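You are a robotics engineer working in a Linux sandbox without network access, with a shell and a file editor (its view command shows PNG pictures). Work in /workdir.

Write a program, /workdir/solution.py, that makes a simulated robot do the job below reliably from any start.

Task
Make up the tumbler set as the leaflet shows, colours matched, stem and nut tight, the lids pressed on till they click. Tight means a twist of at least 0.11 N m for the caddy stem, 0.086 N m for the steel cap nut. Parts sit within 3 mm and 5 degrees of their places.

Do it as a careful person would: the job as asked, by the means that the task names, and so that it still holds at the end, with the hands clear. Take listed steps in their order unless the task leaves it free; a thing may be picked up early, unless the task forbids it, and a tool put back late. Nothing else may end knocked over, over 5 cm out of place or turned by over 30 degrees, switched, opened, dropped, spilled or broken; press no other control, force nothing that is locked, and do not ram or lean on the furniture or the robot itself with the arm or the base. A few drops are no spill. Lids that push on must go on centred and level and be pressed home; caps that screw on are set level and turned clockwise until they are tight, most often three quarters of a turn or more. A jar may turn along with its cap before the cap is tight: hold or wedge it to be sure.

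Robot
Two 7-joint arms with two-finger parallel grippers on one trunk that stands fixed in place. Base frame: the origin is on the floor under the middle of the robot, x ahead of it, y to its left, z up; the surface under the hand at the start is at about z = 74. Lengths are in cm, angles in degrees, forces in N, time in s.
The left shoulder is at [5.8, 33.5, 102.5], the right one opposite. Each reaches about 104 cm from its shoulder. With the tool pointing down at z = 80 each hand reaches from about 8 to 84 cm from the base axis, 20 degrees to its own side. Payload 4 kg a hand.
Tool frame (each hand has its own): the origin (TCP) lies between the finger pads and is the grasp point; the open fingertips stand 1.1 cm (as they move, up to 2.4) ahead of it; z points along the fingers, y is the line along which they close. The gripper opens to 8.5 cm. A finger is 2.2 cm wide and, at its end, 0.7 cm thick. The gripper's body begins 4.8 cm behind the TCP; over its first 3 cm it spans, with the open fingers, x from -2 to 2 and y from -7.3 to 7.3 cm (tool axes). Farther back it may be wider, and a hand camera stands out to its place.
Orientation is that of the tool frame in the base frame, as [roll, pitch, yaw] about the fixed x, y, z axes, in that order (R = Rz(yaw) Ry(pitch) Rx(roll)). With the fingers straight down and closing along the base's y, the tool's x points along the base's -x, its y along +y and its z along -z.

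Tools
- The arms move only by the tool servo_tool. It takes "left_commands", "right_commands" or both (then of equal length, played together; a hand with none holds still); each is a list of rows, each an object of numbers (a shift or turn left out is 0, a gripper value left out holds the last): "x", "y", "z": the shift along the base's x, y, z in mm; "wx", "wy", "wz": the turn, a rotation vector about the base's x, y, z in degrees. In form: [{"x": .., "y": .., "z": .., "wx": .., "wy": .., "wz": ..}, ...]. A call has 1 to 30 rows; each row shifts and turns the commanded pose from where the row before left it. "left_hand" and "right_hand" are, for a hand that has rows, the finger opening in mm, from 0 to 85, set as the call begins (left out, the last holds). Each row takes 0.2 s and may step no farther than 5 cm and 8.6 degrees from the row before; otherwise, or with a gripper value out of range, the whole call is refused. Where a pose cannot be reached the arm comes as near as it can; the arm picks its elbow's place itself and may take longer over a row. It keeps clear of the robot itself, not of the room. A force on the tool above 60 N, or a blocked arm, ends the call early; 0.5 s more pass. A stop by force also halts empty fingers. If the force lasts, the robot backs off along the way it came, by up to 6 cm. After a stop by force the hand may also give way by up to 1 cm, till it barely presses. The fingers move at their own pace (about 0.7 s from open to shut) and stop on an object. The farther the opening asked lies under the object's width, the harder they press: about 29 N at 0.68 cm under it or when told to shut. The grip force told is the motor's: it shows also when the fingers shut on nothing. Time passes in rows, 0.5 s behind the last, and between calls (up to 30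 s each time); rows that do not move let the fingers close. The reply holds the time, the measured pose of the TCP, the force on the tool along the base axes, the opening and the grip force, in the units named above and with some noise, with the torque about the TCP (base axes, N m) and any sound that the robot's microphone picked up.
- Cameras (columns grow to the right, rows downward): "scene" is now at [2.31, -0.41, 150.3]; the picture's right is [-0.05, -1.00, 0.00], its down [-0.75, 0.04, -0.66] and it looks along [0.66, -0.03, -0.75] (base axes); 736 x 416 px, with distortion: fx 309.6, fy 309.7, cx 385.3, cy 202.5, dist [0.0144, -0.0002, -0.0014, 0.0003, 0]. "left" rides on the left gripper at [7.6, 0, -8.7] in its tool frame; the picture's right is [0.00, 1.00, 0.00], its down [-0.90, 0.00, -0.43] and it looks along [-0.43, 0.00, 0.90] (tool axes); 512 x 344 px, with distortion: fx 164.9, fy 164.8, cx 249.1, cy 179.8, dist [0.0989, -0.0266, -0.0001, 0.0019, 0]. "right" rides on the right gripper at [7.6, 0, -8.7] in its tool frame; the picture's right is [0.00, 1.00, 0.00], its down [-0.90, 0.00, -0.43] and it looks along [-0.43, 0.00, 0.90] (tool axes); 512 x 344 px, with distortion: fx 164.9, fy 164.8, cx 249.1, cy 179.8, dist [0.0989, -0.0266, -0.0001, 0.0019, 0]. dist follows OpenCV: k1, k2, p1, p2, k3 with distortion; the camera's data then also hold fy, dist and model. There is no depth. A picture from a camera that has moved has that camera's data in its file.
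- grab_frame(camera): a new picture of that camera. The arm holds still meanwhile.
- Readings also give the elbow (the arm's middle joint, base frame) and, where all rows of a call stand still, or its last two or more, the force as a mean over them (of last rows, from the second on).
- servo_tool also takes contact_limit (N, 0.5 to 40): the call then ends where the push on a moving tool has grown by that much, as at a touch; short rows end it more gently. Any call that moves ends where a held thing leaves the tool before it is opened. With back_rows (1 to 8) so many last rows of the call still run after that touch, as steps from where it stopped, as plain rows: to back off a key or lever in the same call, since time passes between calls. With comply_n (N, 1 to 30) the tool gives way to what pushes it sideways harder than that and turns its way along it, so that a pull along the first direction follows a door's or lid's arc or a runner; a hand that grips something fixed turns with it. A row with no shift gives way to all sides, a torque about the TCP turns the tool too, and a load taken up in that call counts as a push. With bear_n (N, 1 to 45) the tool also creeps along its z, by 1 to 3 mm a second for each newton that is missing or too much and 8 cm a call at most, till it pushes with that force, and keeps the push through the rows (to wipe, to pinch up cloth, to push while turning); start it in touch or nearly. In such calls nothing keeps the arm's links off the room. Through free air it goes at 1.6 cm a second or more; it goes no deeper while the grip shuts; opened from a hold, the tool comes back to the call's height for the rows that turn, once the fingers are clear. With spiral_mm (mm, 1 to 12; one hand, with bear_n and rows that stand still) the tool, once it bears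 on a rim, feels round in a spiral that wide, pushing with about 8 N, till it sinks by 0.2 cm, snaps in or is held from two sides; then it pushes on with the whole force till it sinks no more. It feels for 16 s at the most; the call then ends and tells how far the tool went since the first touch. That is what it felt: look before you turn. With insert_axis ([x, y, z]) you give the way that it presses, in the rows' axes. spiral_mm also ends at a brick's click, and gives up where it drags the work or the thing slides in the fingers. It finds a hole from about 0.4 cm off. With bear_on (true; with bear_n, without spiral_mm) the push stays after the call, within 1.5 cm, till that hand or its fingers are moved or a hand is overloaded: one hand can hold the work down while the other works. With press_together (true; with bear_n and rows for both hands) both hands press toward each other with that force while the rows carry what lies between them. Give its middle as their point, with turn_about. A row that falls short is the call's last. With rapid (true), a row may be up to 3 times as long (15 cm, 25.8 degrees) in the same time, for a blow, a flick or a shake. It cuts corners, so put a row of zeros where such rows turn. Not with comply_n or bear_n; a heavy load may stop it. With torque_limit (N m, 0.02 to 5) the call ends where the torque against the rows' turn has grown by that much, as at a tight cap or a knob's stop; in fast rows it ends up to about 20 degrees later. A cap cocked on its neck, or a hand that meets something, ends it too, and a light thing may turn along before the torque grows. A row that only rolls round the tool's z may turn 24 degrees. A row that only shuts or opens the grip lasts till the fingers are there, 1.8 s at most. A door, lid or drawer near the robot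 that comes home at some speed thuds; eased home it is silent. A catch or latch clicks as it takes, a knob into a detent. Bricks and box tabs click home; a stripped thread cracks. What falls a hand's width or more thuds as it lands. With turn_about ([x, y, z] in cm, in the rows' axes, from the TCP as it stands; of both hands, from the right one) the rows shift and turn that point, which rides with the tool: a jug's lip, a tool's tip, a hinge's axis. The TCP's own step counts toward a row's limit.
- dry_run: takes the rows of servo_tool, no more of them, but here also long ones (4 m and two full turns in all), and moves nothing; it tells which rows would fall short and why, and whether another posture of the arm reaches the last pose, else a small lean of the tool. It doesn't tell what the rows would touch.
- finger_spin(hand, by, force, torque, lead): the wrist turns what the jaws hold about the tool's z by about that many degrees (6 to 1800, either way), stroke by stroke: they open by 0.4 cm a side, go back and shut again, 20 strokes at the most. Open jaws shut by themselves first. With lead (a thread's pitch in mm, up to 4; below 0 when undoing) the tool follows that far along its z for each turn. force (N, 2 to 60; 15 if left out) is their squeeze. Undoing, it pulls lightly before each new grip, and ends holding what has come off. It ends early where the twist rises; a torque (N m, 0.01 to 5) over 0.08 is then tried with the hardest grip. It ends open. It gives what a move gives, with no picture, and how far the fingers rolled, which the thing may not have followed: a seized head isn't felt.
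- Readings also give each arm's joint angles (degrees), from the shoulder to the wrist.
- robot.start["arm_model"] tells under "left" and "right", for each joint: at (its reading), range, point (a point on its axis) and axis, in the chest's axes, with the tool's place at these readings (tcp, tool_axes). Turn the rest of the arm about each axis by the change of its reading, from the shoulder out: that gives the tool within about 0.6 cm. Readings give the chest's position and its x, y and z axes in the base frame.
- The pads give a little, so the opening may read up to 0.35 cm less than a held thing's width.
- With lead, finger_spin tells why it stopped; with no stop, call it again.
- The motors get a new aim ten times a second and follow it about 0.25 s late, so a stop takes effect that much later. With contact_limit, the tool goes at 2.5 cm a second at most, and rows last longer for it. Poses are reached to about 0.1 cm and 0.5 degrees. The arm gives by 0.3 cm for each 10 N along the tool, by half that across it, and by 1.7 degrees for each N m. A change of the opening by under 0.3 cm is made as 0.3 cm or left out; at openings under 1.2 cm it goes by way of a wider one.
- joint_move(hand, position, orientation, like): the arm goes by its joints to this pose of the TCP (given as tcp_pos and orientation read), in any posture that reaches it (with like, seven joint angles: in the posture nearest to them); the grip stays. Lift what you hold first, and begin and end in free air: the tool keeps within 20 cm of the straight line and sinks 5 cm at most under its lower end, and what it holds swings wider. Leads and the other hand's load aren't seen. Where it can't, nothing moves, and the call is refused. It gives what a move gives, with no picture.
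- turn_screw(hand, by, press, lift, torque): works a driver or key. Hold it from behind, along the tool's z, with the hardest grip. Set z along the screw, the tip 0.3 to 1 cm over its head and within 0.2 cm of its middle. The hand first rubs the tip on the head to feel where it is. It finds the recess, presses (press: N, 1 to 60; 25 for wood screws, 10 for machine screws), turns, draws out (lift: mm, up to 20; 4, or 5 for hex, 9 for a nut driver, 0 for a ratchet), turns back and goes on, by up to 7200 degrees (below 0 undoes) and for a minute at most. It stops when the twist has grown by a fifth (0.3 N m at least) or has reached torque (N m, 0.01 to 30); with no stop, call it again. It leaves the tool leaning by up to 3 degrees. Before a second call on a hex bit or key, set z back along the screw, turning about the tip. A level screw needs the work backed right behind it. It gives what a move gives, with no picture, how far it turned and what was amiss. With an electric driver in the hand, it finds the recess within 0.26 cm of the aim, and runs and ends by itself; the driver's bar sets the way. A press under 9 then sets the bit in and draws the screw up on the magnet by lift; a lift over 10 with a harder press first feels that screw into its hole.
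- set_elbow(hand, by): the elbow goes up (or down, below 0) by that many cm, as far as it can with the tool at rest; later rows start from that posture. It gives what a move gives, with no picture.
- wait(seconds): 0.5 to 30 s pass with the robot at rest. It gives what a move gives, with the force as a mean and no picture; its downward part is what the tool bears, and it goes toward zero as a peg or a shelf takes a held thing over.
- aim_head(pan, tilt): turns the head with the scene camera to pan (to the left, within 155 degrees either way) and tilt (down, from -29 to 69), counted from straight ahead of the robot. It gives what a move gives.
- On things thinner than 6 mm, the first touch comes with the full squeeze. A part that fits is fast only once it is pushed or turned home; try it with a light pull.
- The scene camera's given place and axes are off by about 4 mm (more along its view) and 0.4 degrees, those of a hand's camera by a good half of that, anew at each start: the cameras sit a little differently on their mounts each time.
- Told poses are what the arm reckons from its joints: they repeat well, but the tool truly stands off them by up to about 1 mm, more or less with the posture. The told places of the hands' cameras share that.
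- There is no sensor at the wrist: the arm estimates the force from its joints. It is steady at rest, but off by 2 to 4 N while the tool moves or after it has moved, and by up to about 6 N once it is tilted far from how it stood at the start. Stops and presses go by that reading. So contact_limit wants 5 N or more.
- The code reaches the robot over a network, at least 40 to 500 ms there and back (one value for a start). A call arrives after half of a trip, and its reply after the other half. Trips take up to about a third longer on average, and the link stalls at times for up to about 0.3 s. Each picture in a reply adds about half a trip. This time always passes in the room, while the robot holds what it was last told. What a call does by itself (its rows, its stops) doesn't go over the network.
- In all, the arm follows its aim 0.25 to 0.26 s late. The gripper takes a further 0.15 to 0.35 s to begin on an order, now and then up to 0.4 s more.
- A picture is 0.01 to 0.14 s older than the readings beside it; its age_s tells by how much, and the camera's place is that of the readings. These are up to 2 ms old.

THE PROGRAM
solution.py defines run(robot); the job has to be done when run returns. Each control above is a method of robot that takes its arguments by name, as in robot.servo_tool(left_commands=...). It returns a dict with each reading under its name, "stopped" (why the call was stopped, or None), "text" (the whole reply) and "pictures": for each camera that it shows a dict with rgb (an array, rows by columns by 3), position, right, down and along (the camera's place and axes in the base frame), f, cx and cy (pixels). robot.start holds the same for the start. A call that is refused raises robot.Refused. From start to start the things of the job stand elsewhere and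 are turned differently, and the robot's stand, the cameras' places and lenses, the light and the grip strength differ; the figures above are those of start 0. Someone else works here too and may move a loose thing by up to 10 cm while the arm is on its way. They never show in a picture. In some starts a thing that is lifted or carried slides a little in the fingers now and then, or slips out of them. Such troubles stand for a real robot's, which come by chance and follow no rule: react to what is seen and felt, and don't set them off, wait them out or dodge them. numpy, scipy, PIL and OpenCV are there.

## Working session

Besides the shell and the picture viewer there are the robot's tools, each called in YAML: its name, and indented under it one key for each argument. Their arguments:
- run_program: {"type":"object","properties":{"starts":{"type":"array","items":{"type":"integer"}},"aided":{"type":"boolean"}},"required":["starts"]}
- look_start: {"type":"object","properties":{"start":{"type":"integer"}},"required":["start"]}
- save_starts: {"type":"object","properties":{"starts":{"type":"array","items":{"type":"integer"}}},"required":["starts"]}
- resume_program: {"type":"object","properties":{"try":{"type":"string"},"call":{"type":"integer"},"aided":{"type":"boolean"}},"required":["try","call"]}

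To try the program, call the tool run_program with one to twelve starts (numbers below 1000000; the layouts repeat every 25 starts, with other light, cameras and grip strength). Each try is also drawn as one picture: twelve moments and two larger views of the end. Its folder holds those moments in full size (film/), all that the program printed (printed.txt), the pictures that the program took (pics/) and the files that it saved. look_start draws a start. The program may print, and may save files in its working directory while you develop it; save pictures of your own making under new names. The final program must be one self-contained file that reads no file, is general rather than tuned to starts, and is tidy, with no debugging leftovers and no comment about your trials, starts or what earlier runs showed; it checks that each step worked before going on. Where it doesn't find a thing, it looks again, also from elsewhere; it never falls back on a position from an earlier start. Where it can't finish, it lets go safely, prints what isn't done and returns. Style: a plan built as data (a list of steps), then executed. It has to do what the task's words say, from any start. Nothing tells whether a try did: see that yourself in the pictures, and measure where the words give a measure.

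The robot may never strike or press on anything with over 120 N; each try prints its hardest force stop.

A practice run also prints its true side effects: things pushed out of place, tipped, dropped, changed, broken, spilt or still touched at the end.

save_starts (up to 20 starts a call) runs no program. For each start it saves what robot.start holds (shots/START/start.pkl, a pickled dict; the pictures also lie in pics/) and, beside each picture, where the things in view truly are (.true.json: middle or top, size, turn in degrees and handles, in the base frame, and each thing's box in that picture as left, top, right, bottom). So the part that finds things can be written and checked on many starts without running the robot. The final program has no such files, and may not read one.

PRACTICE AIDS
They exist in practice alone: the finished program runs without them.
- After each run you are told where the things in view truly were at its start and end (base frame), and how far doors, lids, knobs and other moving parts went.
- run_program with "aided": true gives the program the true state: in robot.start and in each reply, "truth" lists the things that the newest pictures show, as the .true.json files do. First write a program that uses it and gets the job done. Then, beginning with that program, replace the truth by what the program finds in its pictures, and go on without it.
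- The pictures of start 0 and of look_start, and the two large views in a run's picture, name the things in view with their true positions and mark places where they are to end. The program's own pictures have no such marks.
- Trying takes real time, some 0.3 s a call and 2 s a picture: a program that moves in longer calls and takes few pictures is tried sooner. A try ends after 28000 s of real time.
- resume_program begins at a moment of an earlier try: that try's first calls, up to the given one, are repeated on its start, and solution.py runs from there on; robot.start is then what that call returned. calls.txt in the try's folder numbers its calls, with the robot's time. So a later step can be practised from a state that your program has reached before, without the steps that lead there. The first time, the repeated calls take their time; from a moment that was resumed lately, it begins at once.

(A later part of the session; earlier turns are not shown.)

```bash
cd /workdir && ls && wc -l src/*.py dev/*.py && cat src/10_head.py
```

```text
dev
pics
runs
shots
solution.py
src
start0
  247 src/10_head.py
  361 src/20_vision.py
   32 dev/base0.py
   24 dev/cam.py
   15 dev/kin.py
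   37 dev/lib.py
   22 dev/meas.py
   17 dev/mont.py
   14 dev/t_scene.py
    9 dev/truths.py
  778 total
"""Make up the tumbler set: stem, grip, nut, boots, tumblers, lids and straws, in the leaflet's order.

Lengths are in cm, angles in degrees, forces in N; places are in the base frame unless said otherwise.
"""
import math
from dataclasses import dataclass, field, replace
from itertools import permutations

import cv2
import numpy as np
from scipy.ndimage import gaussian_filter1d
from scipy.spatial.transform import Rotation

# ----------------------------------------------------------------------------------------------
# What the kit and the robot measure
# ----------------------------------------------------------------------------------------------

TABLE = 74.0
TRAY_FLOOR = TABLE + 0.6
TRAY_RIM = TABLE + 1.25
TRAY_HALF = np.array([15.2, 14.2])
CADDY_TOP = TABLE + 2.2
CADDY_HALF = 8.5
WELLS = 4.4 * np.array([[1, 1, 0], [1, -1, 0], [-1, -1, 0], [-1, 1, 0]])
RING_RADIUS = 3.17
STUD_HEIGHT = 1.1
COLOURS = ("purple", "green", "orange", "teal")
UP = np.array([0.0, 0.0, 1.0])


@dataclass(frozen=True)
class Shape:
    """A round part: its solid sections (radius, bottom, top) and the circles (radius, height) that show as edges."""
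    sections: tuple
    circles: tuple

    @property
    def radius(self):
        return max(section[0] for section in self.sections)

    @property
    def height(self):
        return self.sections[-1][2]


SHAPES = {
    "stem": Shape(((0.9, 0, 15.0), (0.25, 15.0, 17.9)), ((0.9, 0), (0.9, 15.0), (0.22, 17.9))),
    "grip": Shape(((2.2, 0, 1.8),), ((2.2, 0), (2.17, 1.77), (0.35, 1.8))),
    "nut": Shape(((0.9, 0, 1.2), (0.6, 1.2, 1.5)), ((0.9, 0), (0.85, 1.25))),
    "boot": Shape(((2.5, 0, 2.6),), ((2.48, 0), (2.5, 2.58), (2.16, 2.58))),
    "tumbler": Shape(((2.1, 0, 9.5),), ((2.08, 0), (1.77, 9.5))),
    "lid": Shape(((1.75, 0, 0.7), (2.2, 0.7, 1.7)), ((2.2, 0.7), (2.16, 1.66), (0.52, 1.7))),
    "straw": Shape(((0.4, 0, 11.6), (0.6, 11.6, 14.2)), ((0.4, 0), (0.6, 11.6), (0.6, 14.2), (0.3, 14.2))),
    "holder": Shape(((1.1, 0, 3.4),), ((1.1, 0), (1.1, 3.4))),
}

# Hue, saturation and brightness (as a multiple of the table's) after white balance.
TINTS = {
    "purple": ((255, 305), (0.22, 2), (0.2, 9)),
    "green": ((78, 135), (0.22, 2), (0.2, 9)),
    "teal": ((158, 198), (0.24, 2), (0.2, 9)),
    "orange": ((12, 35), (0.56, 2), (0.3, 9)),
    "brown": ((8, 29), (0.28, 0.7), (0.25, 1.45)),
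    "wood": ((29, 52), (0.26, 0.8), (0.5, 9)),
}


class Trouble(Exception):
    """A step did not work out; it may be tried again."""


def turn(vector):
    """The rotation matrix of a rotation vector in degrees."""
    return Rotation.from_rotvec(vector, degrees=True).as_matrix()


def unit(vector):
    return vector / np.maximum(np.linalg.norm(vector, axis=-1, keepdims=True), 1e-9)


def wrap(angle):
    return (angle + 180.0) % 360.0 - 180.0


def flat(vector):
    """The horizontal length of a vector, or of each of many."""
    return np.linalg.norm(np.asarray(vector)[..., :2], axis=-1)


def ring(count):
    """Horizontal unit vectors spread evenly round a circle."""
    angles = (np.arange(count) + 0.5) * 2 * math.pi / count
    return np.stack([np.cos(angles), np.sin(angles), np.zeros(count)], axis=1)


def grid(*axes):
    return np.stack(np.meshgrid(*axes, indexing="ij"), axis=-1).reshape(-1, len(axes))


def steps(half, step):
    """Evenly spaced values from about -half to half, zero among them."""
    count = int(round(half / step))
    return np.arange(-count, count + 1) * step


def tip_reach(width):
    """How far the fingertips stand ahead of the TCP at an opening."""
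    return 1.1 + 0.94 * (math.sqrt(5.715 ** 2 - (width / 2 - 0.5) ** 2) - 4.31)


def hand_boxes(width):
    """The gripper at an opening, as boxes (lower corner, upper corner) in the tool frame."""
    half, tip = width / 2, tip_reach(width)
    finger = [((-1.1, half, tip - 1.5), (1.1, half + 0.8, tip)),
              ((-1.1, half, tip - 3.8), (1.1, half + 1.2, tip - 1.5)),
              ((-1.8, half - 0.2, tip - 5.2), (1.8, half + 3.2, tip - 3.8)),
              ((-2.0, max(half - 1.6, 0), -7.8), (2.0, min(half + 4.4, 7.3), tip - 5.2))]
    mirrored = [((lo[0], -hi[1], lo[2]), (hi[0], -lo[1], hi[2])) for lo, hi in finger]
    body = [((-2.0, -3.6, -7.8), (2.0, 3.6, -4.8)),
            ((-2.0, -7.3, -10.3), (2.0, 7.3, -6.8)),
            ((-5.9, -2.3, -12.2), (-3.0, 2.3, -8.3)),
            ((-3.8, -2.2, -26.0), (3.8, 2.2, -10.2)),
            ((-2.2, -3.8, -26.0), (2.2, 3.8, -10.2)),
            ((3.0, -4.7, -17.5), (8.5, 4.7, -13.5)),
            ((5.7, -2.3, -11.8), (10.4, 2.3, -7.8))]
    return np.array(finger + mirrored + body, float)


@dataclass
class Pose:
    pos: np.ndarray
    rot: np.ndarray = field(default_factory=lambda: np.eye(3))

    @property
    def axis(self):
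        return self.rot[:, 2]

    @property
    def tilt(self):
        return math.degrees(math.acos(np.clip(self.axis[2], -1, 1)))

    @property
    def yaw(self):
        return math.degrees(math.atan2(self.rot[1, 0], self.rot[0, 0]))

    def place(self, local):
        return np.asarray(local, float) @ self.rot.T + self.pos

    def local(self, points):
        return (np.asarray(points, float) - self.pos) @ self.rot

    def inverse(self):
        return Pose(-self.pos @ self.rot, self.rot.T)

    def shifted(self, by):
        return Pose(self.pos + by, self.rot)

    def __matmul__(self, other):
        return Pose(self.place(other.pos), self.rot @ other.rot)


@dataclass(eq=False)
class Part:
    """A round part; its pose has the origin in the middle of its foot and z along its axis."""
    kind: str
    colour: str
    pose: Pose = None
    fitted: bool = False

    @property
    def shape(self):
        return SHAPES[self.kind]

    @property
    def name(self):
        return f"{self.colour} {self.kind}" if self.colour in COLOURS else self.kind

    def outline(self, eye):
        """Points on the edges that may show from the eye, and their tangents, in the part's frame."""
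        points, tangents = [], []
        for radius, height in self.shape.circles:
            spokes = ring(max(12, int(radius * 24)))
            points.append(spokes * radius + UP * height)
            tangents.append(np.cross(UP, spokes))
        bearing = math.atan2(eye[1], eye[0])
        for radius, bottom, top in self.shape.sections:
            if flat(eye) > 1.2 * radius and top - bottom > 0.5:
                heights = np.arange(bottom + 0.2, top - 0.1, 0.3)[:, None]
                for side in (-1, 1):
                    angle = bearing + side * math.acos(radius / flat(eye))
                    points.append(radius * np.array([math.cos(angle), math.sin(angle), 0]) + UP * heights)
                    tangents.append(UP + 0 * heights)
        points, tangents = np.concatenate(points), np.concatenate(tangents)
        shown = ~self.blocks(points, eye, -0.07)
        return points[shown], tangents[shown]

    def hulls(self, margin):
        """Sets of points whose convex hulls make up the part."""
        return [self.pose.place(np.concatenate([ring(16) * (radius + margin) + UP * z for z in (bottom, top)]))
                for radius, bottom, top in self.shape.sections]

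    def blocks(self, points, eye, margin):
        """Which of the points (in the part's frame) the part hides from the eye."""
        rays = eye - points
        rise = np.where(abs(rays[:, 2]) < 1e-6, 1e-6, rays[:, 2])
        nearest = -np.sum(points[:, :2] * rays[:, :2], axis=1) / np.maximum(flat(rays) ** 2, 1e-9)
        hidden = np.zeros(len(points), bool)
        for radius, bottom, top in self.shape.sections:
            ends = (np.array([[bottom - margin], [top + margin]]) - points[:, 2]) / rise
            first, last = np.maximum(ends.min(axis=0), 0), np.minimum(ends.max(axis=0), 1)
            closest = points + np.minimum(np.maximum(nearest, first), last)[:, None] * rays
            hidden |= (first < last) & (flat(closest) < radius + margin)
        return hidden


@dataclass(eq=False)
class Caddy:
    """The wooden base; its pose has the origin in the middle of its top."""
    pose: Pose
    colours: tuple = ()

    def well(self, colour):
        return self.pose.place(WELLS[self.colours.index(colour)])

    @staticmethod
    def outline(eye):
        spokes = ring(48)
        points = np.concatenate([well + RING_RADIUS * spokes for well in WELLS])
        return points, np.tile(np.cross(UP, spokes), (len(WELLS), 1))

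    def hulls(self, margin):
        sides = np.linspace(-1, 1, 5) * (CADDY_HALF + margin)
        return [self.pose.place(grid(sides, sides, [TABLE - CADDY_TOP, 0]))]

    @staticmethod
    def blocks(points, eye, margin):
        """Which of the points (in the caddy's frame) lie under its top as seen from the eye."""
        crossing = points + (eye - points) * (-points[:, 2] / (eye[2] - points[:, 2]))[:, None]
        return (points[:, 2] < margin) & (abs(crossing[:, :2]).max(axis=1) < CADDY_HALF + margin)


def square_outline(half, step):
    """Points along the sides of a rectangle with these half lengths."""
    along_x, along_y = np.arange(-half[0], half[0], step), np.arange(-half[1], half[1], step)
    return np.concatenate([grid(along_x, [-half[1], half[1]], [0]), grid([-half[0], half[0]], along_y, [0])])
```

```bash
cd /workdir && cat src/20_vision.py
```

```text
# ----------------------------------------------------------------------------------------------
# Pictures
# ----------------------------------------------------------------------------------------------

class View:
    """One picture with its camera. `mount` corrects the told camera pose; `hand` is (tool pose, opening)."""

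    def __init__(self, picture, mount=None, hand=None, balance=None):
        self.image = picture["rgb"].astype(np.float32)
        left, _, right = np.linalg.svd(np.array([picture["right"], picture["down"], picture["along"]], float).T)
        self.told = Pose(np.array(picture["position"], float), left @ right)
        self.pose = self.told @ mount if mount else self.told
        self.focal = np.array([picture["f"], picture.get("fy", picture["f"])])
        self.centre = np.array([picture["cx"], picture["cy"]])
        self.lens = np.array(picture.get("dist", np.zeros(5)), float)
        self.hand = hand
        self.smooth = cv2.GaussianBlur(self.image, (0, 0), 0.7)
        greys = self.read(self.smooth, grid(np.arange(46.0, 84), np.arange(-55.0, 50), [TABLE]))
        greys = greys[(greys.min(axis=1) > 45) & (np.ptp(greys, axis=1) < 0.3 * greys.max(axis=1))]
        if len(greys) < 20:
            greys = np.full((1, 3), 120.0)
        self.balance = np.median(greys / greys.mean(axis=1, keepdims=True), axis=0) if balance is None else balance
        self.hsv = cv2.cvtColor((self.smooth / self.balance / np.median(greys)).astype(np.float32), cv2.COLOR_RGB2HSV)
        soft = cv2.GaussianBlur(self.image, (0, 0), 1.0)
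        self.slopes = [cv2.Sobel(soft, cv2.CV_32F, 1 - k, k, scale=0.125) for k in (0, 1)]

    @property
    def eye(self):
        return self.pose.pos

    def project(self, points):
        """The pixels of points; those far outside the lens's field land outside the picture."""
        local = self.pose.local(points)
        plane = local[..., :2] / np.maximum(local[..., 2:], 1e-3)
        x, y = plane[..., 0], plane[..., 1]
        square = np.minimum(x * x + y * y, 3.6)
        k1, k2, p1, p2, k3 = self.lens
        radial = 1 + square * (k1 + square * (k2 + square * k3))
        tangential = np.stack([2 * p1 * x * y + p2 * (square + 2 * x * x),
                               2 * p2 * x * y + p1 * (square + 2 * y * y)], axis=-1)
        bent = plane * radial[..., None] + np.where(square[..., None] < 3.6, tangential, 0)
        return np.clip(bent * self.focal + self.centre, -1e4, 1e4)

    @staticmethod
    def sample(image, pixels, method=cv2.INTER_LINEAR):
        """The image's values at an array of pixels."""
        listed = np.asarray(pixels, np.float32).reshape(-1, 2)
        padded = np.concatenate([listed, np.zeros((1024 - len(listed) % 1024, 2), np.float32)])
        values = cv2.remap(image, padded.reshape(-1, 1024, 2), None, method)
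        return values.reshape(-1, *image.shape[2:])[:len(listed)].reshape(pixels.shape[:-1] + image.shape[2:])

    def read(self, image, points):
        return self.sample(image, self.project(points))

    def tint(self, colour):
        """For each pixel, from 0 to 1, how well it has that colour."""
        share = np.ones(self.hsv.shape[:2], np.float32)
        for channel, ((low, high), ramp) in enumerate(zip(TINTS[colour], (5.0, 0.1, 0.15))):
            value = self.hsv[..., channel]
            share *= np.clip(np.minimum(value - low, high - value) / ramp + 0.5, 0, 1)
        return share

    def shows(self, points, others=(), margin=0.15):
        """Which of the points lie in the picture, hidden neither by the gripper nor by the other things."""
        listed = points.reshape(-1, 3)
        pixels = self.project(listed)
        shown = np.all((pixels > 3) & (pixels < np.array(self.image.shape[1::-1]) - 4), axis=1)
        if self.hand:
            tool, width = self.hand
            eye = tool.local(self.eye)
            rays = tool.local(listed) - eye
            rays = np.where(abs(rays) < 1e-6, 1e-6, rays)
            for low, high in hand_boxes(width)[:-2]:
                first, second = (low - 0.08 - eye) / rays, (high + 0.08 - eye) / rays
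                enter, leave = np.minimum(first, second).max(axis=1), np.maximum(first, second).min(axis=1)
                shown &= ~((enter < leave) & (enter < 1.05) & (leave > 0))
        for other in others:
            shown &= ~other.blocks(other.pose.local(listed), other.pose.local(self.eye), margin)
        return shown.reshape(points.shape[:-1])

    def unexplained(self, others, margin=0.3):
        """For each pixel, 1 where it shows neither the gripper nor one of the other things."""
        hulls = [hull for other in others for hull in other.hulls(margin)]
        if self.hand:
            tool, width = self.hand
            hulls += [tool.place(grid(*np.linspace(low - 0.1, high + 0.1, 4).T))
                      for low, high in hand_boxes(width)[:-4]]
        mask = np.ones(self.image.shape[:2], np.float32)
        for hull in hulls:
            hull = hull[self.pose.local(hull)[:, 2] > 1.0]
            if len(hull) > 2:
                cv2.fillConvexPoly(mask, cv2.convexHull(np.rint(self.project(hull)).astype(np.int32)), 0.0)
        return mask

    def edges(self, thing, pose, others):
        """The visible outline of a thing: points in its own frame, their pixels and the normals there."""
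        points, tangents = thing.outline(pose.local(self.eye))
        shown = self.shows(pose.place(points), others)
        points, tangents = points[shown], tangents[shown]
        pixels = self.project(pose.place(points))
        along = unit(self.project(pose.place(points + 0.01 * tangents)) - pixels)
        return points, pixels, along[:, ::-1] * [1, -1]

    def edge_strength(self, pixels, normals):
        """From 0 to 1, how strong an edge runs through each pixel, across its normal."""
        across = sum(self.sample(slope, pixels) * normals[..., k:k + 1] for k, slope in enumerate(self.slopes))
        strength = np.linalg.norm(across, axis=-1)
        return strength / (strength + 14.0)

    def trace(self, pixels, normals, reach):
        """The strongest edge within reach of each pixel along its normal: where it is, and a weight for it."""
        offsets = steps(reach + 1.5, 0.25)
        profiles = self.sample(self.image, pixels[:, None] + offsets[:, None] * normals[:, None], cv2.INTER_CUBIC)
        slope = 4 * np.linalg.norm(gaussian_filter1d(profiles, 2.4, axis=1, order=1, mode="nearest"), axis=2)
        before, middle, after = slope[:, :-2], slope[:, 1:-1], slope[:, 2:]
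        offsets = offsets[1:-1]
        peaks = (middle > before) & (middle >= after) & (abs(offsets) <= reach)
        merit = peaks * middle * np.exp(-0.5 * (offsets / reach) ** 2)
        best = (np.arange(len(pixels)), merit.argmax(axis=1))
        bend = np.minimum(before[best] - 2 * middle[best] + after[best], -1e-6)
        found = offsets[best[1]] + np.clip(0.125 * (before[best] - after[best]) / bend, -0.25, 0.25)
        return pixels + found[:, None] * normals, np.clip((middle[best] - 5) / 20, 0, 1) * peaks[best]


# ----------------------------------------------------------------------------------------------
# Measuring things by their edges
# ----------------------------------------------------------------------------------------------

@dataclass
class Freedom:
    """How a pose may change: about a pivot in the thing, by shifts and turns along `axes`, with these spreads."""
    spread: tuple
    axes: np.ndarray = field(default_factory=lambda: np.eye(3))
    pivot: np.ndarray = field(default_factory=lambda: np.zeros(3))

    def apply(self, pose, change):
        rot = turn(self.axes @ change[3:]) @ pose.rot
        return Pose(pose.place(self.pivot) + self.axes @ change[:3] - rot @ self.pivot, rot)


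STANDING = Freedom((2, 2, 0.001, 0.001, 0.001, 0.001))
LYING_FLAT = Freedom((2, 2, 0.001, 0.001, 0.001, 10))


@dataclass
class Fit:
    """A measured pose, with the share of the visible outline that lies on edges and how many points that has."""
    pose: Pose
    support: float
    points: int

    @property
    def good(self):
        return self.support > 0.45 and self.points >= 20


def best_match(views, thing, pose, changes, freedom=STANDING, others=()):
    """Of the given changes to a pose, the pose whose outline lies best on edges, and how well."""
    turns = Rotation.from_rotvec(changes[:, 3:] @ freedom.axes.T, degrees=True).as_matrix()
    total, count = np.zeros(len(changes)), 0
    for view in views:
        points, _, normals = view.edges(thing, pose, others)
        arms = (points - freedom.pivot) @ pose.rot.T
        moved = arms @ turns.transpose(0, 2, 1) + (pose.place(freedom.pivot) + changes[:, :3] @ freedom.axes.T)[:, None]
        total += view.edge_strength(view.project(moved), normals).sum(axis=1)
        count += len(points)
    return freedom.apply(pose, changes[total.argmax()]), total.max() / max(count, 1)


def solve(misfit, weights, values, spread):
    """Robust least squares of misfits in pixels, with values that are expected near zero."""
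    for _ in range(4):
        now = misfit(values)
        slopes = np.stack([(misfit(values + 1e-3 * step) - now) / 1e-3 for step in np.eye(len(values))], axis=1)
        trust = weights / (1 + (now / 0.5) ** 2)
        values = values - np.linalg.solve(slopes.T @ (slopes * trust[:, None]) + np.diag(spread ** -2.0),
                                          slopes.T @ (now * trust) + values / spread ** 2)
    return values


def measure(views, thing, start, freedom=STANDING, others=(), search=0.0, mount_spread=None):
    """Fit a thing's outline to the edges in the views, starting within `search` of a pose.

    With `mount_spread` the mount of the camera that took the views is fitted too, and the views take it on.
    """
    if search:
        near = steps(search, max(0.08, search / 12))
        start = best_match(views, thing, start, grid(near, near, [0], [0], [0], [0]), STANDING, others)[0]
    spread = np.array(freedom.spread + (mount_spread or ()), float)
    values = np.zeros(len(spread))

    def pose_for(trial):
        if mount_spread:
            for view in views:
                view.pose = view.told @ Pose(trial[6:9], turn(trial[9:]))
        return freedom.apply(start, trial[:6])

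    def misfit(trial):
        pose = pose_for(trial)
        return np.concatenate([np.sum((view.project(pose.place(points)) - found) * normals, axis=1)
                               for view, points, found, normals, _ in traced])

    for reach in (5, 3, 2, 1.5) if mount_spread else (2.5, 1.5, 1.25):
        current, traced = pose_for(values), []
        for view in views:
            points, pixels, normals = view.edges(thing, current, others)
            found, weights = view.trace(pixels, normals, reach)
            traced.append((view, points, found, normals, weights))
        weights = np.concatenate([entry[-1] for entry in traced])
        if len(weights) < 8:
            return Fit(start, 0.0, len(weights))
        values = solve(misfit, weights, values, spread)
    support = np.mean((abs(misfit(values)) < 0.8) & (weights > 0.1))
    return Fit(pose_for(values), float(support), len(weights))


# ----------------------------------------------------------------------------------------------
# Finding things by their colour and size
# ----------------------------------------------------------------------------------------------

WORK_AREA = (np.arange(44.0, 88.0, 0.4), np.arange(-70.0, 62.0, 0.4))


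def find_square(view, inside, outside, height, yaws, allowed):
    """The level pose at which wood shows at the inside points and not at the outside points, and its score."""
    xs, ys = WORK_AREA
    wood = view.read(np.maximum(view.tint("wood"), view.tint("orange")), grid(xs, ys, [height]))
    wood = wood.reshape(len(xs), len(ys))
    size = int(np.linalg.norm(outside, axis=1).max() / 0.4) + 2
    barred = ~allowed(grid(xs, ys)).reshape(wood.shape)
    best = (None, 0.0)
    for yaw in yaws:
        kernel = np.zeros((2 * size + 1, 2 * size + 1), np.float32)
        for points, sign in ((inside, 1.0), (outside, -1.0)):
            cells = np.rint((points @ turn(UP * yaw).T)[:, :2] / 0.4).astype(int) + size
            np.add.at(kernel, tuple(cells.T), sign / len(points))
        score = np.where(barred, 0, cv2.filter2D(wood, -1, kernel, borderType=cv2.BORDER_CONSTANT))
        row, column = np.unravel_index(score.argmax(), score.shape)
        if score.max() > best[1]:
            best = (Pose(np.array([xs[row], ys[column], height]), turn(UP * yaw)), float(score.max()))
    return best


def find_caddy(view):
    """The caddy with the colours of its wells, or None."""
    pose, score = find_square(view, square_outline([8.0, 8.0], 0.2), square_outline([10.0, 9.4], 0.2), CADDY_TOP,
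                              steps(44, 2), lambda places: np.ones(len(places), bool))
    if score < 0.4:
        return None
    caddy = Caddy(pose)
    near = steps(1.4, 0.2)
    pose = best_match([view], caddy, pose, grid(near, near, [0], [0], [0], steps(4, 2)))[0]
    caddy.pose = measure([view], caddy, pose, LYING_FLAT).pose
    return caddy


def ring_colours(view, caddy):
    """The colour of each well's ring: the four colours dealt out so that they suit the picture best."""
    shades = np.array([np.median(view.read(view.image, caddy.pose.place(well + 2.92 * ring(36))), axis=0)
                       for well in WELLS]) / view.balance
    shades = np.log(shades / shades.mean(axis=1, keepdims=True))
    looks = {"purple": (0.2, -0.8, 0.6), "green": (-0.1, 0.7, -0.6), "orange": (0.7, 0.0, -0.7),
             "teal": (-0.8, 0.3, 0.5)}
    return max(permutations(COLOURS), key=lambda order: np.sum(shades * [looks[colour] for colour in order]))


def find_trays(view, caddy):
    """The poses of the trays on either side of the caddy."""
    inside = square_outline(TRAY_HALF, 0.2)
    outside = np.concatenate([square_outline(TRAY_HALF + gap, 0.2) for gap in (-1.4, 1.4)])
    found = [find_square(view, inside, outside, TRAY_RIM - 0.2, steps(20, 1),
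                         lambda places: side * (places[:, 1] - caddy.pose.pos[1]) > 18) for side in (1, -1)]
    return [pose for pose, score in found if score > 0.15]


def floor_at(places, trays):
    """The height of the tray or table under each place."""
    heights = np.full(len(places), TABLE)
    for tray in trays:
        heights[np.all(abs(tray.local(places)[:, :2]) < TRAY_HALF, axis=1)] = TRAY_FLOOR
    return heights


def probes(kind):
    """Points (away from the camera, sideways, up) of a standing part: in its colour, beside it, and in its hole."""
    radius, bottom, top = max(SHAPES[kind].sections)
    tall = top - bottom > 3
    heights = np.linspace(bottom + 0.3, top - (2.6 if kind == "tumbler" else 0.3), 8 if tall else 2)
    arc = ring(16)
    near, far = arc[arc[:, 0] < 0], arc[arc[:, 0] > 0]
    inside = [near[1:-1] * (radius - 0.3) + UP * height for height in heights]
    beside = [grid([0], [-radius - 0.5, radius + 0.5], heights), near * (radius + 0.5) + UP * bottom]
    hole = np.zeros((0, 3))
    if kind == "tumbler":
        hole = arc * 1.2 + UP * top
    else:
        inside.append(arc * (radius - 0.3) + UP * top)
        beside.append(far * (radius + 0.5) + UP * top)
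    if kind in ("lid", "grip"):
        hole = arc[::4] * 0.12 + UP * (top - 0.1)
    if kind == "boot":
        inside.append(arc * 0.4 + UP * top)
    return np.concatenate(inside), np.concatenate(beside), hole


def likeness(view, part, feet, free):
    """For each foot place, how much the free pixels look like the part standing there; NaN where it is hidden."""
    away = unit((feet - view.eye) * [1, 1, 0])
    frames = np.stack([away, np.cross(UP, away), UP + 0 * away], axis=1)
    layers = np.dstack([view.tint(part.colour) * free, view.hsv[..., 2] * free, free])

    def means(points):
        tint, bright, share = view.read(layers, feet[:, None] + points @ frames).mean(axis=1).T
        return tint / np.maximum(share, 0.01), bright / np.maximum(share, 0.01), share

    inside, beside, hole = probes(part.kind)
    filled, bright, share = means(inside)
    score = filled - 0.7 * means(beside)[0]
    if part.kind == "tumbler":
        _, in_mouth, mouth_share = means(hole)
        score = np.minimum(score / 0.85, 1) * (0.4 + 0.6 * np.clip((0.7 - in_mouth) / 0.4, 0, 1))
        share = np.minimum(2 * share, mouth_share)
    elif hole.size:
        score *= 0.8 + 0.2 * np.clip(2.5 * (1 - means(hole)[1] / np.maximum(bright, 0.01)), 0, 1)
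    return np.where(share > 0.4, score * np.minimum(0.7 + 0.4 * share, 1), np.nan)


def spot(view, part, trays, others, around=None, within=1.2):
    """The pose where the standing part shows best, anywhere or around a place, and its score (NaN if hidden)."""
    free = view.unexplained(others)
    if around is None:
        feet = grid(*WORK_AREA, [TABLE])
    else:
        near = steps(within, 0.2 if within < 3 else 0.3)
        feet = grid(near, near, [0]) + around
    feet[:, 2] = floor_at(feet, trays)
    if len(feet) > 1000:
        tint = cv2.blur(view.tint(part.colour) * free, (5, 5))
        _, bottom, top = max(part.shape.sections)
        feet = feet[np.mean([view.read(tint, feet + UP * z) for z in np.linspace(bottom, top, 5)], axis=0) > 0.15]
    elif np.mean(np.isnan(likeness(view, part, feet[::7], free))) > 0.3:
        return None, math.nan
    scores = likeness(view, part, feet, free) if len(feet) else np.array([np.nan])
    if np.all(np.isnan(scores)):
        return None, math.nan
    return Pose(feet[np.nanargmax(scores)]), float(np.nanmax(scores))


def spot_all(view, parts, trays, others):
    """Find standing parts anywhere in a view, the clearest first; sets their poses and returns those found."""
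    found = []
    for needed in (0.85, 0.72, 0.55):
        for part in parts:
            if part not in found:
                pose, score = spot(view, part, trays, list(others) + found)
                if score > needed:
                    part.pose = pose
                    found.append(part)
    return found
```

```bash
cd /workdir && cat dev/base0.py dev/lib.py dev/kin.py dev/mont.py dev/t_scene.py; cat solution.py; ls runs runs/006_start2 | head -80
```

```text
import numpy as np, pickle, math
from scipy.spatial.transform import Rotation as Rot
from PIL import Image
def Rm(o): return Rot.from_euler('xyz',o,degrees=True).as_matrix()
DOWN=Rm([180,0,180])
def rz(a): return Rot.from_euler('z',a,degrees=True).as_matrix()
def ry(a): return Rot.from_euler('y',a,degrees=True).as_matrix()
def rx(a): return Rot.from_euler('x',a,degrees=True).as_matrix()
class B:
    def __init__(s,robot):
        s.r=robot; s.last=robot.start; s.n=0
    def pose(s,h): return np.array(s.last[h+'_tcp_pos'],float),Rm(s.last[h+'_orientation'])
    def call(s,name,**k):
        r=getattr(s.r,name)(**k)
        if 'left_tcp_pos' in r: s.last=r
        return r
    def move(s,h,p,R=None,width=None,step=4.0,ang=8.0,**k):
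        p0,R0=s.pose(h)
        if R is None: R=R0
        d=np.array(p,float)-p0; w=Rot.from_matrix(R@R0.T).as_rotvec(degrees=True)
        n=max(1,int(math.ceil(max(np.linalg.norm(d)/step,np.linalg.norm(w)/ang))))
        row=dict(x=d[0]*10/n,y=d[1]*10/n,z=d[2]*10/n,wx=w[0]/n,wy=w[1]/n,wz=w[2]/n)
        if width is not None: k[h+'_hand']=width
        while n>0:
            m=min(n,30); n-=m
            r=s.call('servo_tool',**{h+'_commands':[row]*m},**k)
            if r['stopped']: print('stopped',r['stopped']); break
        return r
    def snap(s,cam,name):
        r=s.call('grab_frame',camera=cam); p=r['pictures'][cam]
        Image.fromarray(p['rgb']).save(f'x_{name}.png'); pickle.dump(dict(p),open(f'x_{name}.pkl','wb'))
        return p
import glob, json, pickle, sys, time
import numpy as np
from PIL import Image, ImageDraw
exec(''.join(open(f).read() for f in sorted(glob.glob('/workdir/src/[0-8]*.py'))),globals())
np.set_printoptions(precision=2,suppress=True,linewidth=170)
def pic(f):
    if f.endswith('.pkl'): return pickle.load(open(f,'rb'))
    p=json.load(open(f[:-4]+'.json')); p['rgb']=np.array(Image.open(f).convert('RGB')); return p
NOM=Pose(np.array([7.58,0,-8.7]),np.array([[0,1,0],[-0.9028,0,-0.43],[-0.43,0,0.9028]]).T)
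def handview(f,mount=None,width=8.5):
    p=pic(f); v=View(p,mount); v.hand=(v.told@NOM.inverse(),width); return v
def truth(s):
    th={}
    for c in ['scene','left','right']:
        for t in json.load(open(f'/workdir/shots/{s%25}/pics/000_{c}.true.json'))['things']:
            th[(t['name'],tuple(t['centre']))]=t
    out={}
    for (n,c),t in th.items():
        w=n.split(); k={'tumbler caddy':'caddy','steel straw':'straw','round caddy grip':'grip'}.get(n) or w[0]+' '+w[-1]
        out.setdefault(k,[]).append(np.array([c[0],c[1],t['foot_top_z'][0],t['yaw']]))
    return out
def draw(view,items,scale=3,box=None):
    im=Image.fromarray(view.image.astype(np.uint8)); im=im.resize((im.width*scale,im.height*scale),Image.BICUBIC); d=ImageDraw.Draw(im); allp=[]
    for thing,pose,others in items:
        _,px,_=view.edges(thing,pose,others); allp.append(px)
        for u,v in (px+.5)*scale: d.rectangle([u-.5,v-.5,u+.5,v+.5],fill=(255,0,0))
    if box=='auto':
        a=np.concatenate(allp)
        if not len(a): return im
        box=np.r_[a.min(0)-12,a.max(0)+12]
    return im.crop(tuple(int(b*scale) for b in box)) if box is not None else im
def sheet(ims,out,cols,cell=None):
    if cell: 
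        ims=[m.resize((max(1,int(m.width*min(cell/m.width,cell/m.height))),max(1,int(m.height*min(cell/m.width,cell/m.height)))),Image.LANCZOS) for m in ims]
    w=max(m.width for m in ims);h=max(m.height for m in ims); W=Image.new('RGB',(w*cols,h*((len(ims)+cols-1)//cols)))
    for i,m in enumerate(ims): W.paste(m,((i%cols)*w,(i//cols)*h))
    W.save(out)
import numpy as np, pickle
from scipy.spatial.transform import Rotation as Rot
def axrot(a,t):
    K=np.array([[0,-a[2],a[1]],[a[2],0,-a[0]],[-a[1],a[0],0]]); return np.eye(3)+np.sin(t)*K+(1-np.cos(t))*K@K
class Kin:
    def __init__(s,start,h):
        m=start['arm_model'][h]; c=np.array(start['chest position'])
        s.q0=np.array(m['at']); s.P=np.array(m['point'])+c; s.A=np.array(m['axis']); s.A/=np.linalg.norm(s.A,axis=1)[:,None]
        s.t=np.array(m['tcp'])+c; s.R0=np.array(m['tool_axes']).T; s.rng=np.array(m['range'])
    def fk(s,q):
        R=np.eye(3); t=np.zeros(3); P=[];A=[]
        for i in range(7):
            P.append(R@s.P[i]+t); A.append(R@s.A[i])
            Ri=axrot(s.A[i],np.radians(q[i]-s.q0[i])); t=t+R@(s.P[i]-Ri@s.P[i]); R=R@Ri
        return R@s.t+t,R@s.R0,np.array(P),np.array(A)
import sys
from PIL import Image, ImageDraw
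# usage: mont.py out cols scale [crop=l,t,r,b] [rot] files...
out,cols,sc=sys.argv[1],int(sys.argv[2]),float(sys.argv[3]); a=sys.argv[4:]
crop=None;rot=False
if a[0].startswith('crop='): crop=tuple(map(int,a[0][5:].split(',')));a=a[1:]
if a[0]=='rot': rot=True;a=a[1:]
ims=[]
for f in a:
    m=Image.open(f).convert('RGB')
    if crop: m=m.crop(crop)
    if rot: m=m.rotate(180)
    m=m.resize((int(m.width*sc),int(m.height*sc)),Image.BICUBIC); ImageDraw.Draw(m).text((3,3),'/'.join(f.split('/')[-3:]),fill=(255,255,0)); ims.append(m)
w=max(m.width for m in ims);h=max(m.height for m in ims)
W=Image.new('RGB',(w*cols,h*((len(ims)+cols-1)//cols)))
for i,m in enumerate(ims): W.paste(m,((i%cols)*w,(i//cols)*h))
W.save(out)
import sys; sys.path.insert(0,'/workdir/dev')
from lib import *
for s in range(1,13):
    t0=time.time(); v=View(pic(f'/workdir/runs/005_start{s}/x_scene.pkl')); T=truth(s)
    cad=find_caddy(v); tr=find_trays(v,cad); off=cad.pose.pos[:2]-T['caddy'][0][:2]
    parts=[Part(k,c) for k,cols in [('tumbler',COLOURS),('boot',COLOURS),('lid',COLOURS),('stem',['wood']),('holder',['wood']*4),('grip',['brown'])] for c in cols]
    f=spot_all(v,parts,tr,[cad]); line=''
    for p in parts:
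        if p.pose is None: line+=f' {p.name} NONE'; continue
        key='straw' if p.kind=='holder' else p.name
        e=min(flat(p.pose.pos[:2]-off-t[:2]) for t in T[key]) if key in T else -1
        sc=spot(v,p,tr,[cad]+[q for q in f if q is not p],p.pose.pos)[1]
        line+=f' {p.colour[0]}{p.kind[0]}:{sc*100:.0f}'+(f'/{e:.1f}' if e>1.3 else '')+(str(p.pose.pos[:2].round()) if e<0 else '')
    print(s,line,round(time.time()-t0,1))
import numpy as np, pickle, math
from scipy.spatial.transform import Rotation as Rot
from PIL import Image
def Rm(o): return Rot.from_euler('xyz',o,degrees=True).as_matrix()
DOWN=Rm([180,0,180])
def rz(a): return Rot.from_euler('z',a,degrees=True).as_matrix()
def ry(a): return Rot.from_euler('y',a,degrees=True).as_matrix()
def rx(a): return Rot.from_euler('x',a,degrees=True).as_matrix()
class B:
    def __init__(s,robot):
        s.r=robot; s.last=robot.start; s.n=0
    def pose(s,h): return np.array(s.last[h+'_tcp_pos'],float),Rm(s.last[h+'_orientation'])
    def call(s,name,**k):
        r=getattr(s.r,name)(**k)
        if 'left_tcp_pos' in r: s.last=r
        return r
    def move(s,h,p,R=None,width=None,step=4.0,ang=8.0,**k):
        p0,R0=s.pose(h)
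        if R is None: R=R0
        d=np.array(p,float)-p0; w=Rot.from_matrix(R@R0.T).as_rotvec(degrees=True)
        n=max(1,int(math.ceil(max(np.linalg.norm(d)/step,np.linalg.norm(w)/ang))))
        row=dict(x=d[0]*10/n,y=d[1]*10/n,z=d[2]*10/n,wx=w[0]/n,wy=w[1]/n,wz=w[2]/n)
        if width is not None: k[h+'_hand']=width
        while n>0:
            m=min(n,30); n-=m
            r=s.call('servo_tool',**{h+'_commands':[row]*m},**k)
            if r['stopped']: print('stopped',r['stopped']); break
        return r
    def snap(s,cam,name):
        r=s.call('grab_frame',camera=cam); p=r['pictures'][cam]
        Image.fromarray(p['rgb']).save(f'x_{name}.png'); pickle.dump(dict(p),open(f'x_{name}.pkl','wb'))
        return p
def run(robot):
    b=B(robot)
    def P(h,tag=''): print(tag,b.last['clock'],b.last[h+'_tcp_pos'],b.last[h+'_orientation'],b.last[h+'_joint angles'],b.last[h+'_force'])
    b.move('left',[45,35,105],DOWN)
    b.move('right',[60,-10,95],DOWN); P('right','arrive')
    for i in range(3): b.call('servo_tool',right_commands=[dict(x=0)]); P('right','zero')
    for i in range(3): b.call('servo_tool',right_commands=[dict(x=0.5)]); P('right','+.05x')
    for i in range(3): b.call('servo_tool',right_commands=[dict(y=-0.3)]); P('right','-.03y')
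    b.call('wait',seconds=1); P('right','wait')
    for i in range(3): b.move('right',[60,-10,95],DOWN); P('right','again')
    # caddy views
    for i,(p,yaw,lean) in enumerate([([67,-5,86],0,0),([67,-5,81],0,0),([66,-5,86],45,0),([66,-5,86],90,0),([66,-5,86],-45,10),([66,-5,86],0,30),([68,-5,81],0,45)]):
        b.move('right',p,rz(yaw)@ry(-lean)@DOWN); b.call('wait',seconds=.5); P('right'); b.snap('right',f'cad{i}')
    b.move('right',[62,-10,92],DOWN)
    # lids, grip, nut
    for i,(p,yaw,lean) in enumerate([([62,-36,81],0,0),([63,-36,80],0,50),([55,-34,80],0,50),([52,-42,80],0,0),([51,-42,80],0,50)]):
        b.move('right',p,rz(yaw)@ry(-lean)@DOWN); b.call('wait',seconds=.5); P('right'); b.snap('right',f'rt{i}')
    b.move('right',[55,-42,92],ry(-50)@DOWN)
    for i,(p,yaw,lean) in enumerate([([70,-42,92],0,60),([70,-42,82],0,50),([70,-32,90],0,60),([70,-32,82],0,50),([70,-32,99],0,20),([73,-42,99],0,10),([73,-32,96],0,10)]):
        b.move('right',p,rz(yaw)@ry(-lean)@DOWN); b.call('wait',seconds=.5); P('right'); b.snap('right',f'st{i}')
    # gripper shape
    b.move('right',[55,-12,100],DOWN)
    b.move('left',[52,16,112],rz(-90)@ry(-60)@DOWN); P('left')
    for i,(yaw,w) in enumerate([(0,85),(0,45),(90,85),(90,45),(90,0)]):
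        b.move('right',[52,-4,102],rz(yaw)@DOWN,width=w); b.call('wait',seconds=1); P('right'); b.snap('left',f'grip{i}'); b.snap('right',f'self{i}')
        pickle.dump({k:v for k,v in b.last.items() if k!='pictures'},open(f'g{i}.pkl','wb'))
    b.move('right',[50,-30,105],DOWN,width=85)
    b.move('left',[55,25,100],DOWN)
    for i,(p,yaw,lean) in enumerate([([56,28.5,90],0,0),([76,34.6,90],0,10),([70,20.5,90],0,0),([54,30,88],0,45)]):
        b.move('left',p,rz(yaw)@ry(-lean)@DOWN); b.call('wait',seconds=.5); P('left'); b.snap('left',f'lt{i}')
runs:
003_start1
004_start0
005_start1
005_start10
005_start11
005_start12
005_start2
005_start3
005_start4
005_start5
005_start6
005_start7
005_start8
005_start9
006_start2

runs/006_start2:
calls.txt
film
film.png
g0.pkl
g1.pkl
g2.pkl
g3.pkl
g4.pkl
pics
printed.txt
solution.py
x_cad0.pkl
x_cad0.png
x_cad1.pkl
x_cad1.png
x_cad2.pkl
x_cad2.png
x_cad3.pkl
x_cad3.png
x_cad4.pkl
x_cad4.png
x_cad5.pkl
x_cad5.png
x_cad6.pkl
x_cad6.png
x_grip0.pkl
x_grip0.png
x_grip1.pkl
x_grip1.png
x_grip2.pkl
x_grip2.png
x_grip3.pkl
x_grip3.png
x_grip4.pkl
x_grip4.png
x_lt0.pkl
x_lt0.png
x_lt1.pkl
x_lt1.png
x_lt2.pkl
x_lt2.png
x_lt3.pkl
x_lt3.png
x_rt0.pkl
x_rt0.png
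x_rt1.pkl
x_rt1.png
x_rt2.pkl
x_rt2.png
x_rt3.pkl
x_rt3.png
x_rt4.pkl
x_rt4.png
x_self0.pkl
x_self0.png
x_self1.pkl
x_self1.png
x_self2.pkl
x_self2.png
x_self3.pkl
x_self3.png
x_self4.pkl
```

View /workdir/start0/pics/000_scene.png

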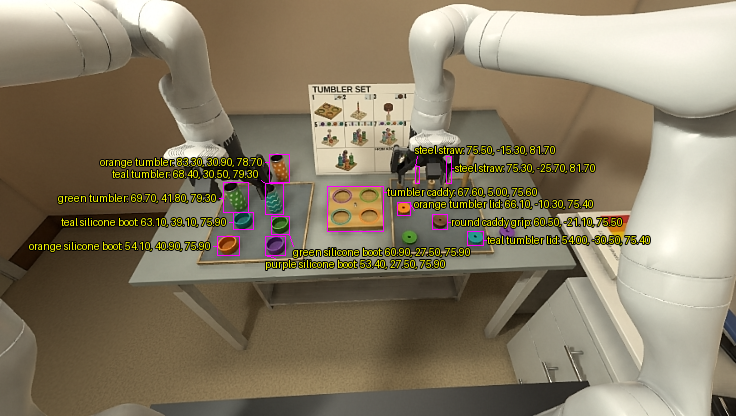

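```bash
cd /workdir && ls runs/004_start0 | grep png; python dev/mont.py /tmp/a.png 3 1.0 runs/006_start2/x_cad0.png runs/006_start2/x_cad1.png runs/006_start2/x_cad5.png runs/006_start2/x_rt0.png runs/006_start2/x_rt3.png runs/006_start2/x_rt4.png runs/006_start2/x_st0.png runs/006_start2/x_st3.png runs/006_start2/x_st4.png
```

```text
film.png
x_cad0.png
x_cad1.png
x_leaf0.png
x_leaf1.png
x_leaf2.png
x_leaf3.png
x_leaf4.png
x_leaf5.png
x_ltray0.png
x_ltray1.png
x_scene.png
x_tray0.png
x_tray1.png
x_tray2.png
x_tray3.png
```

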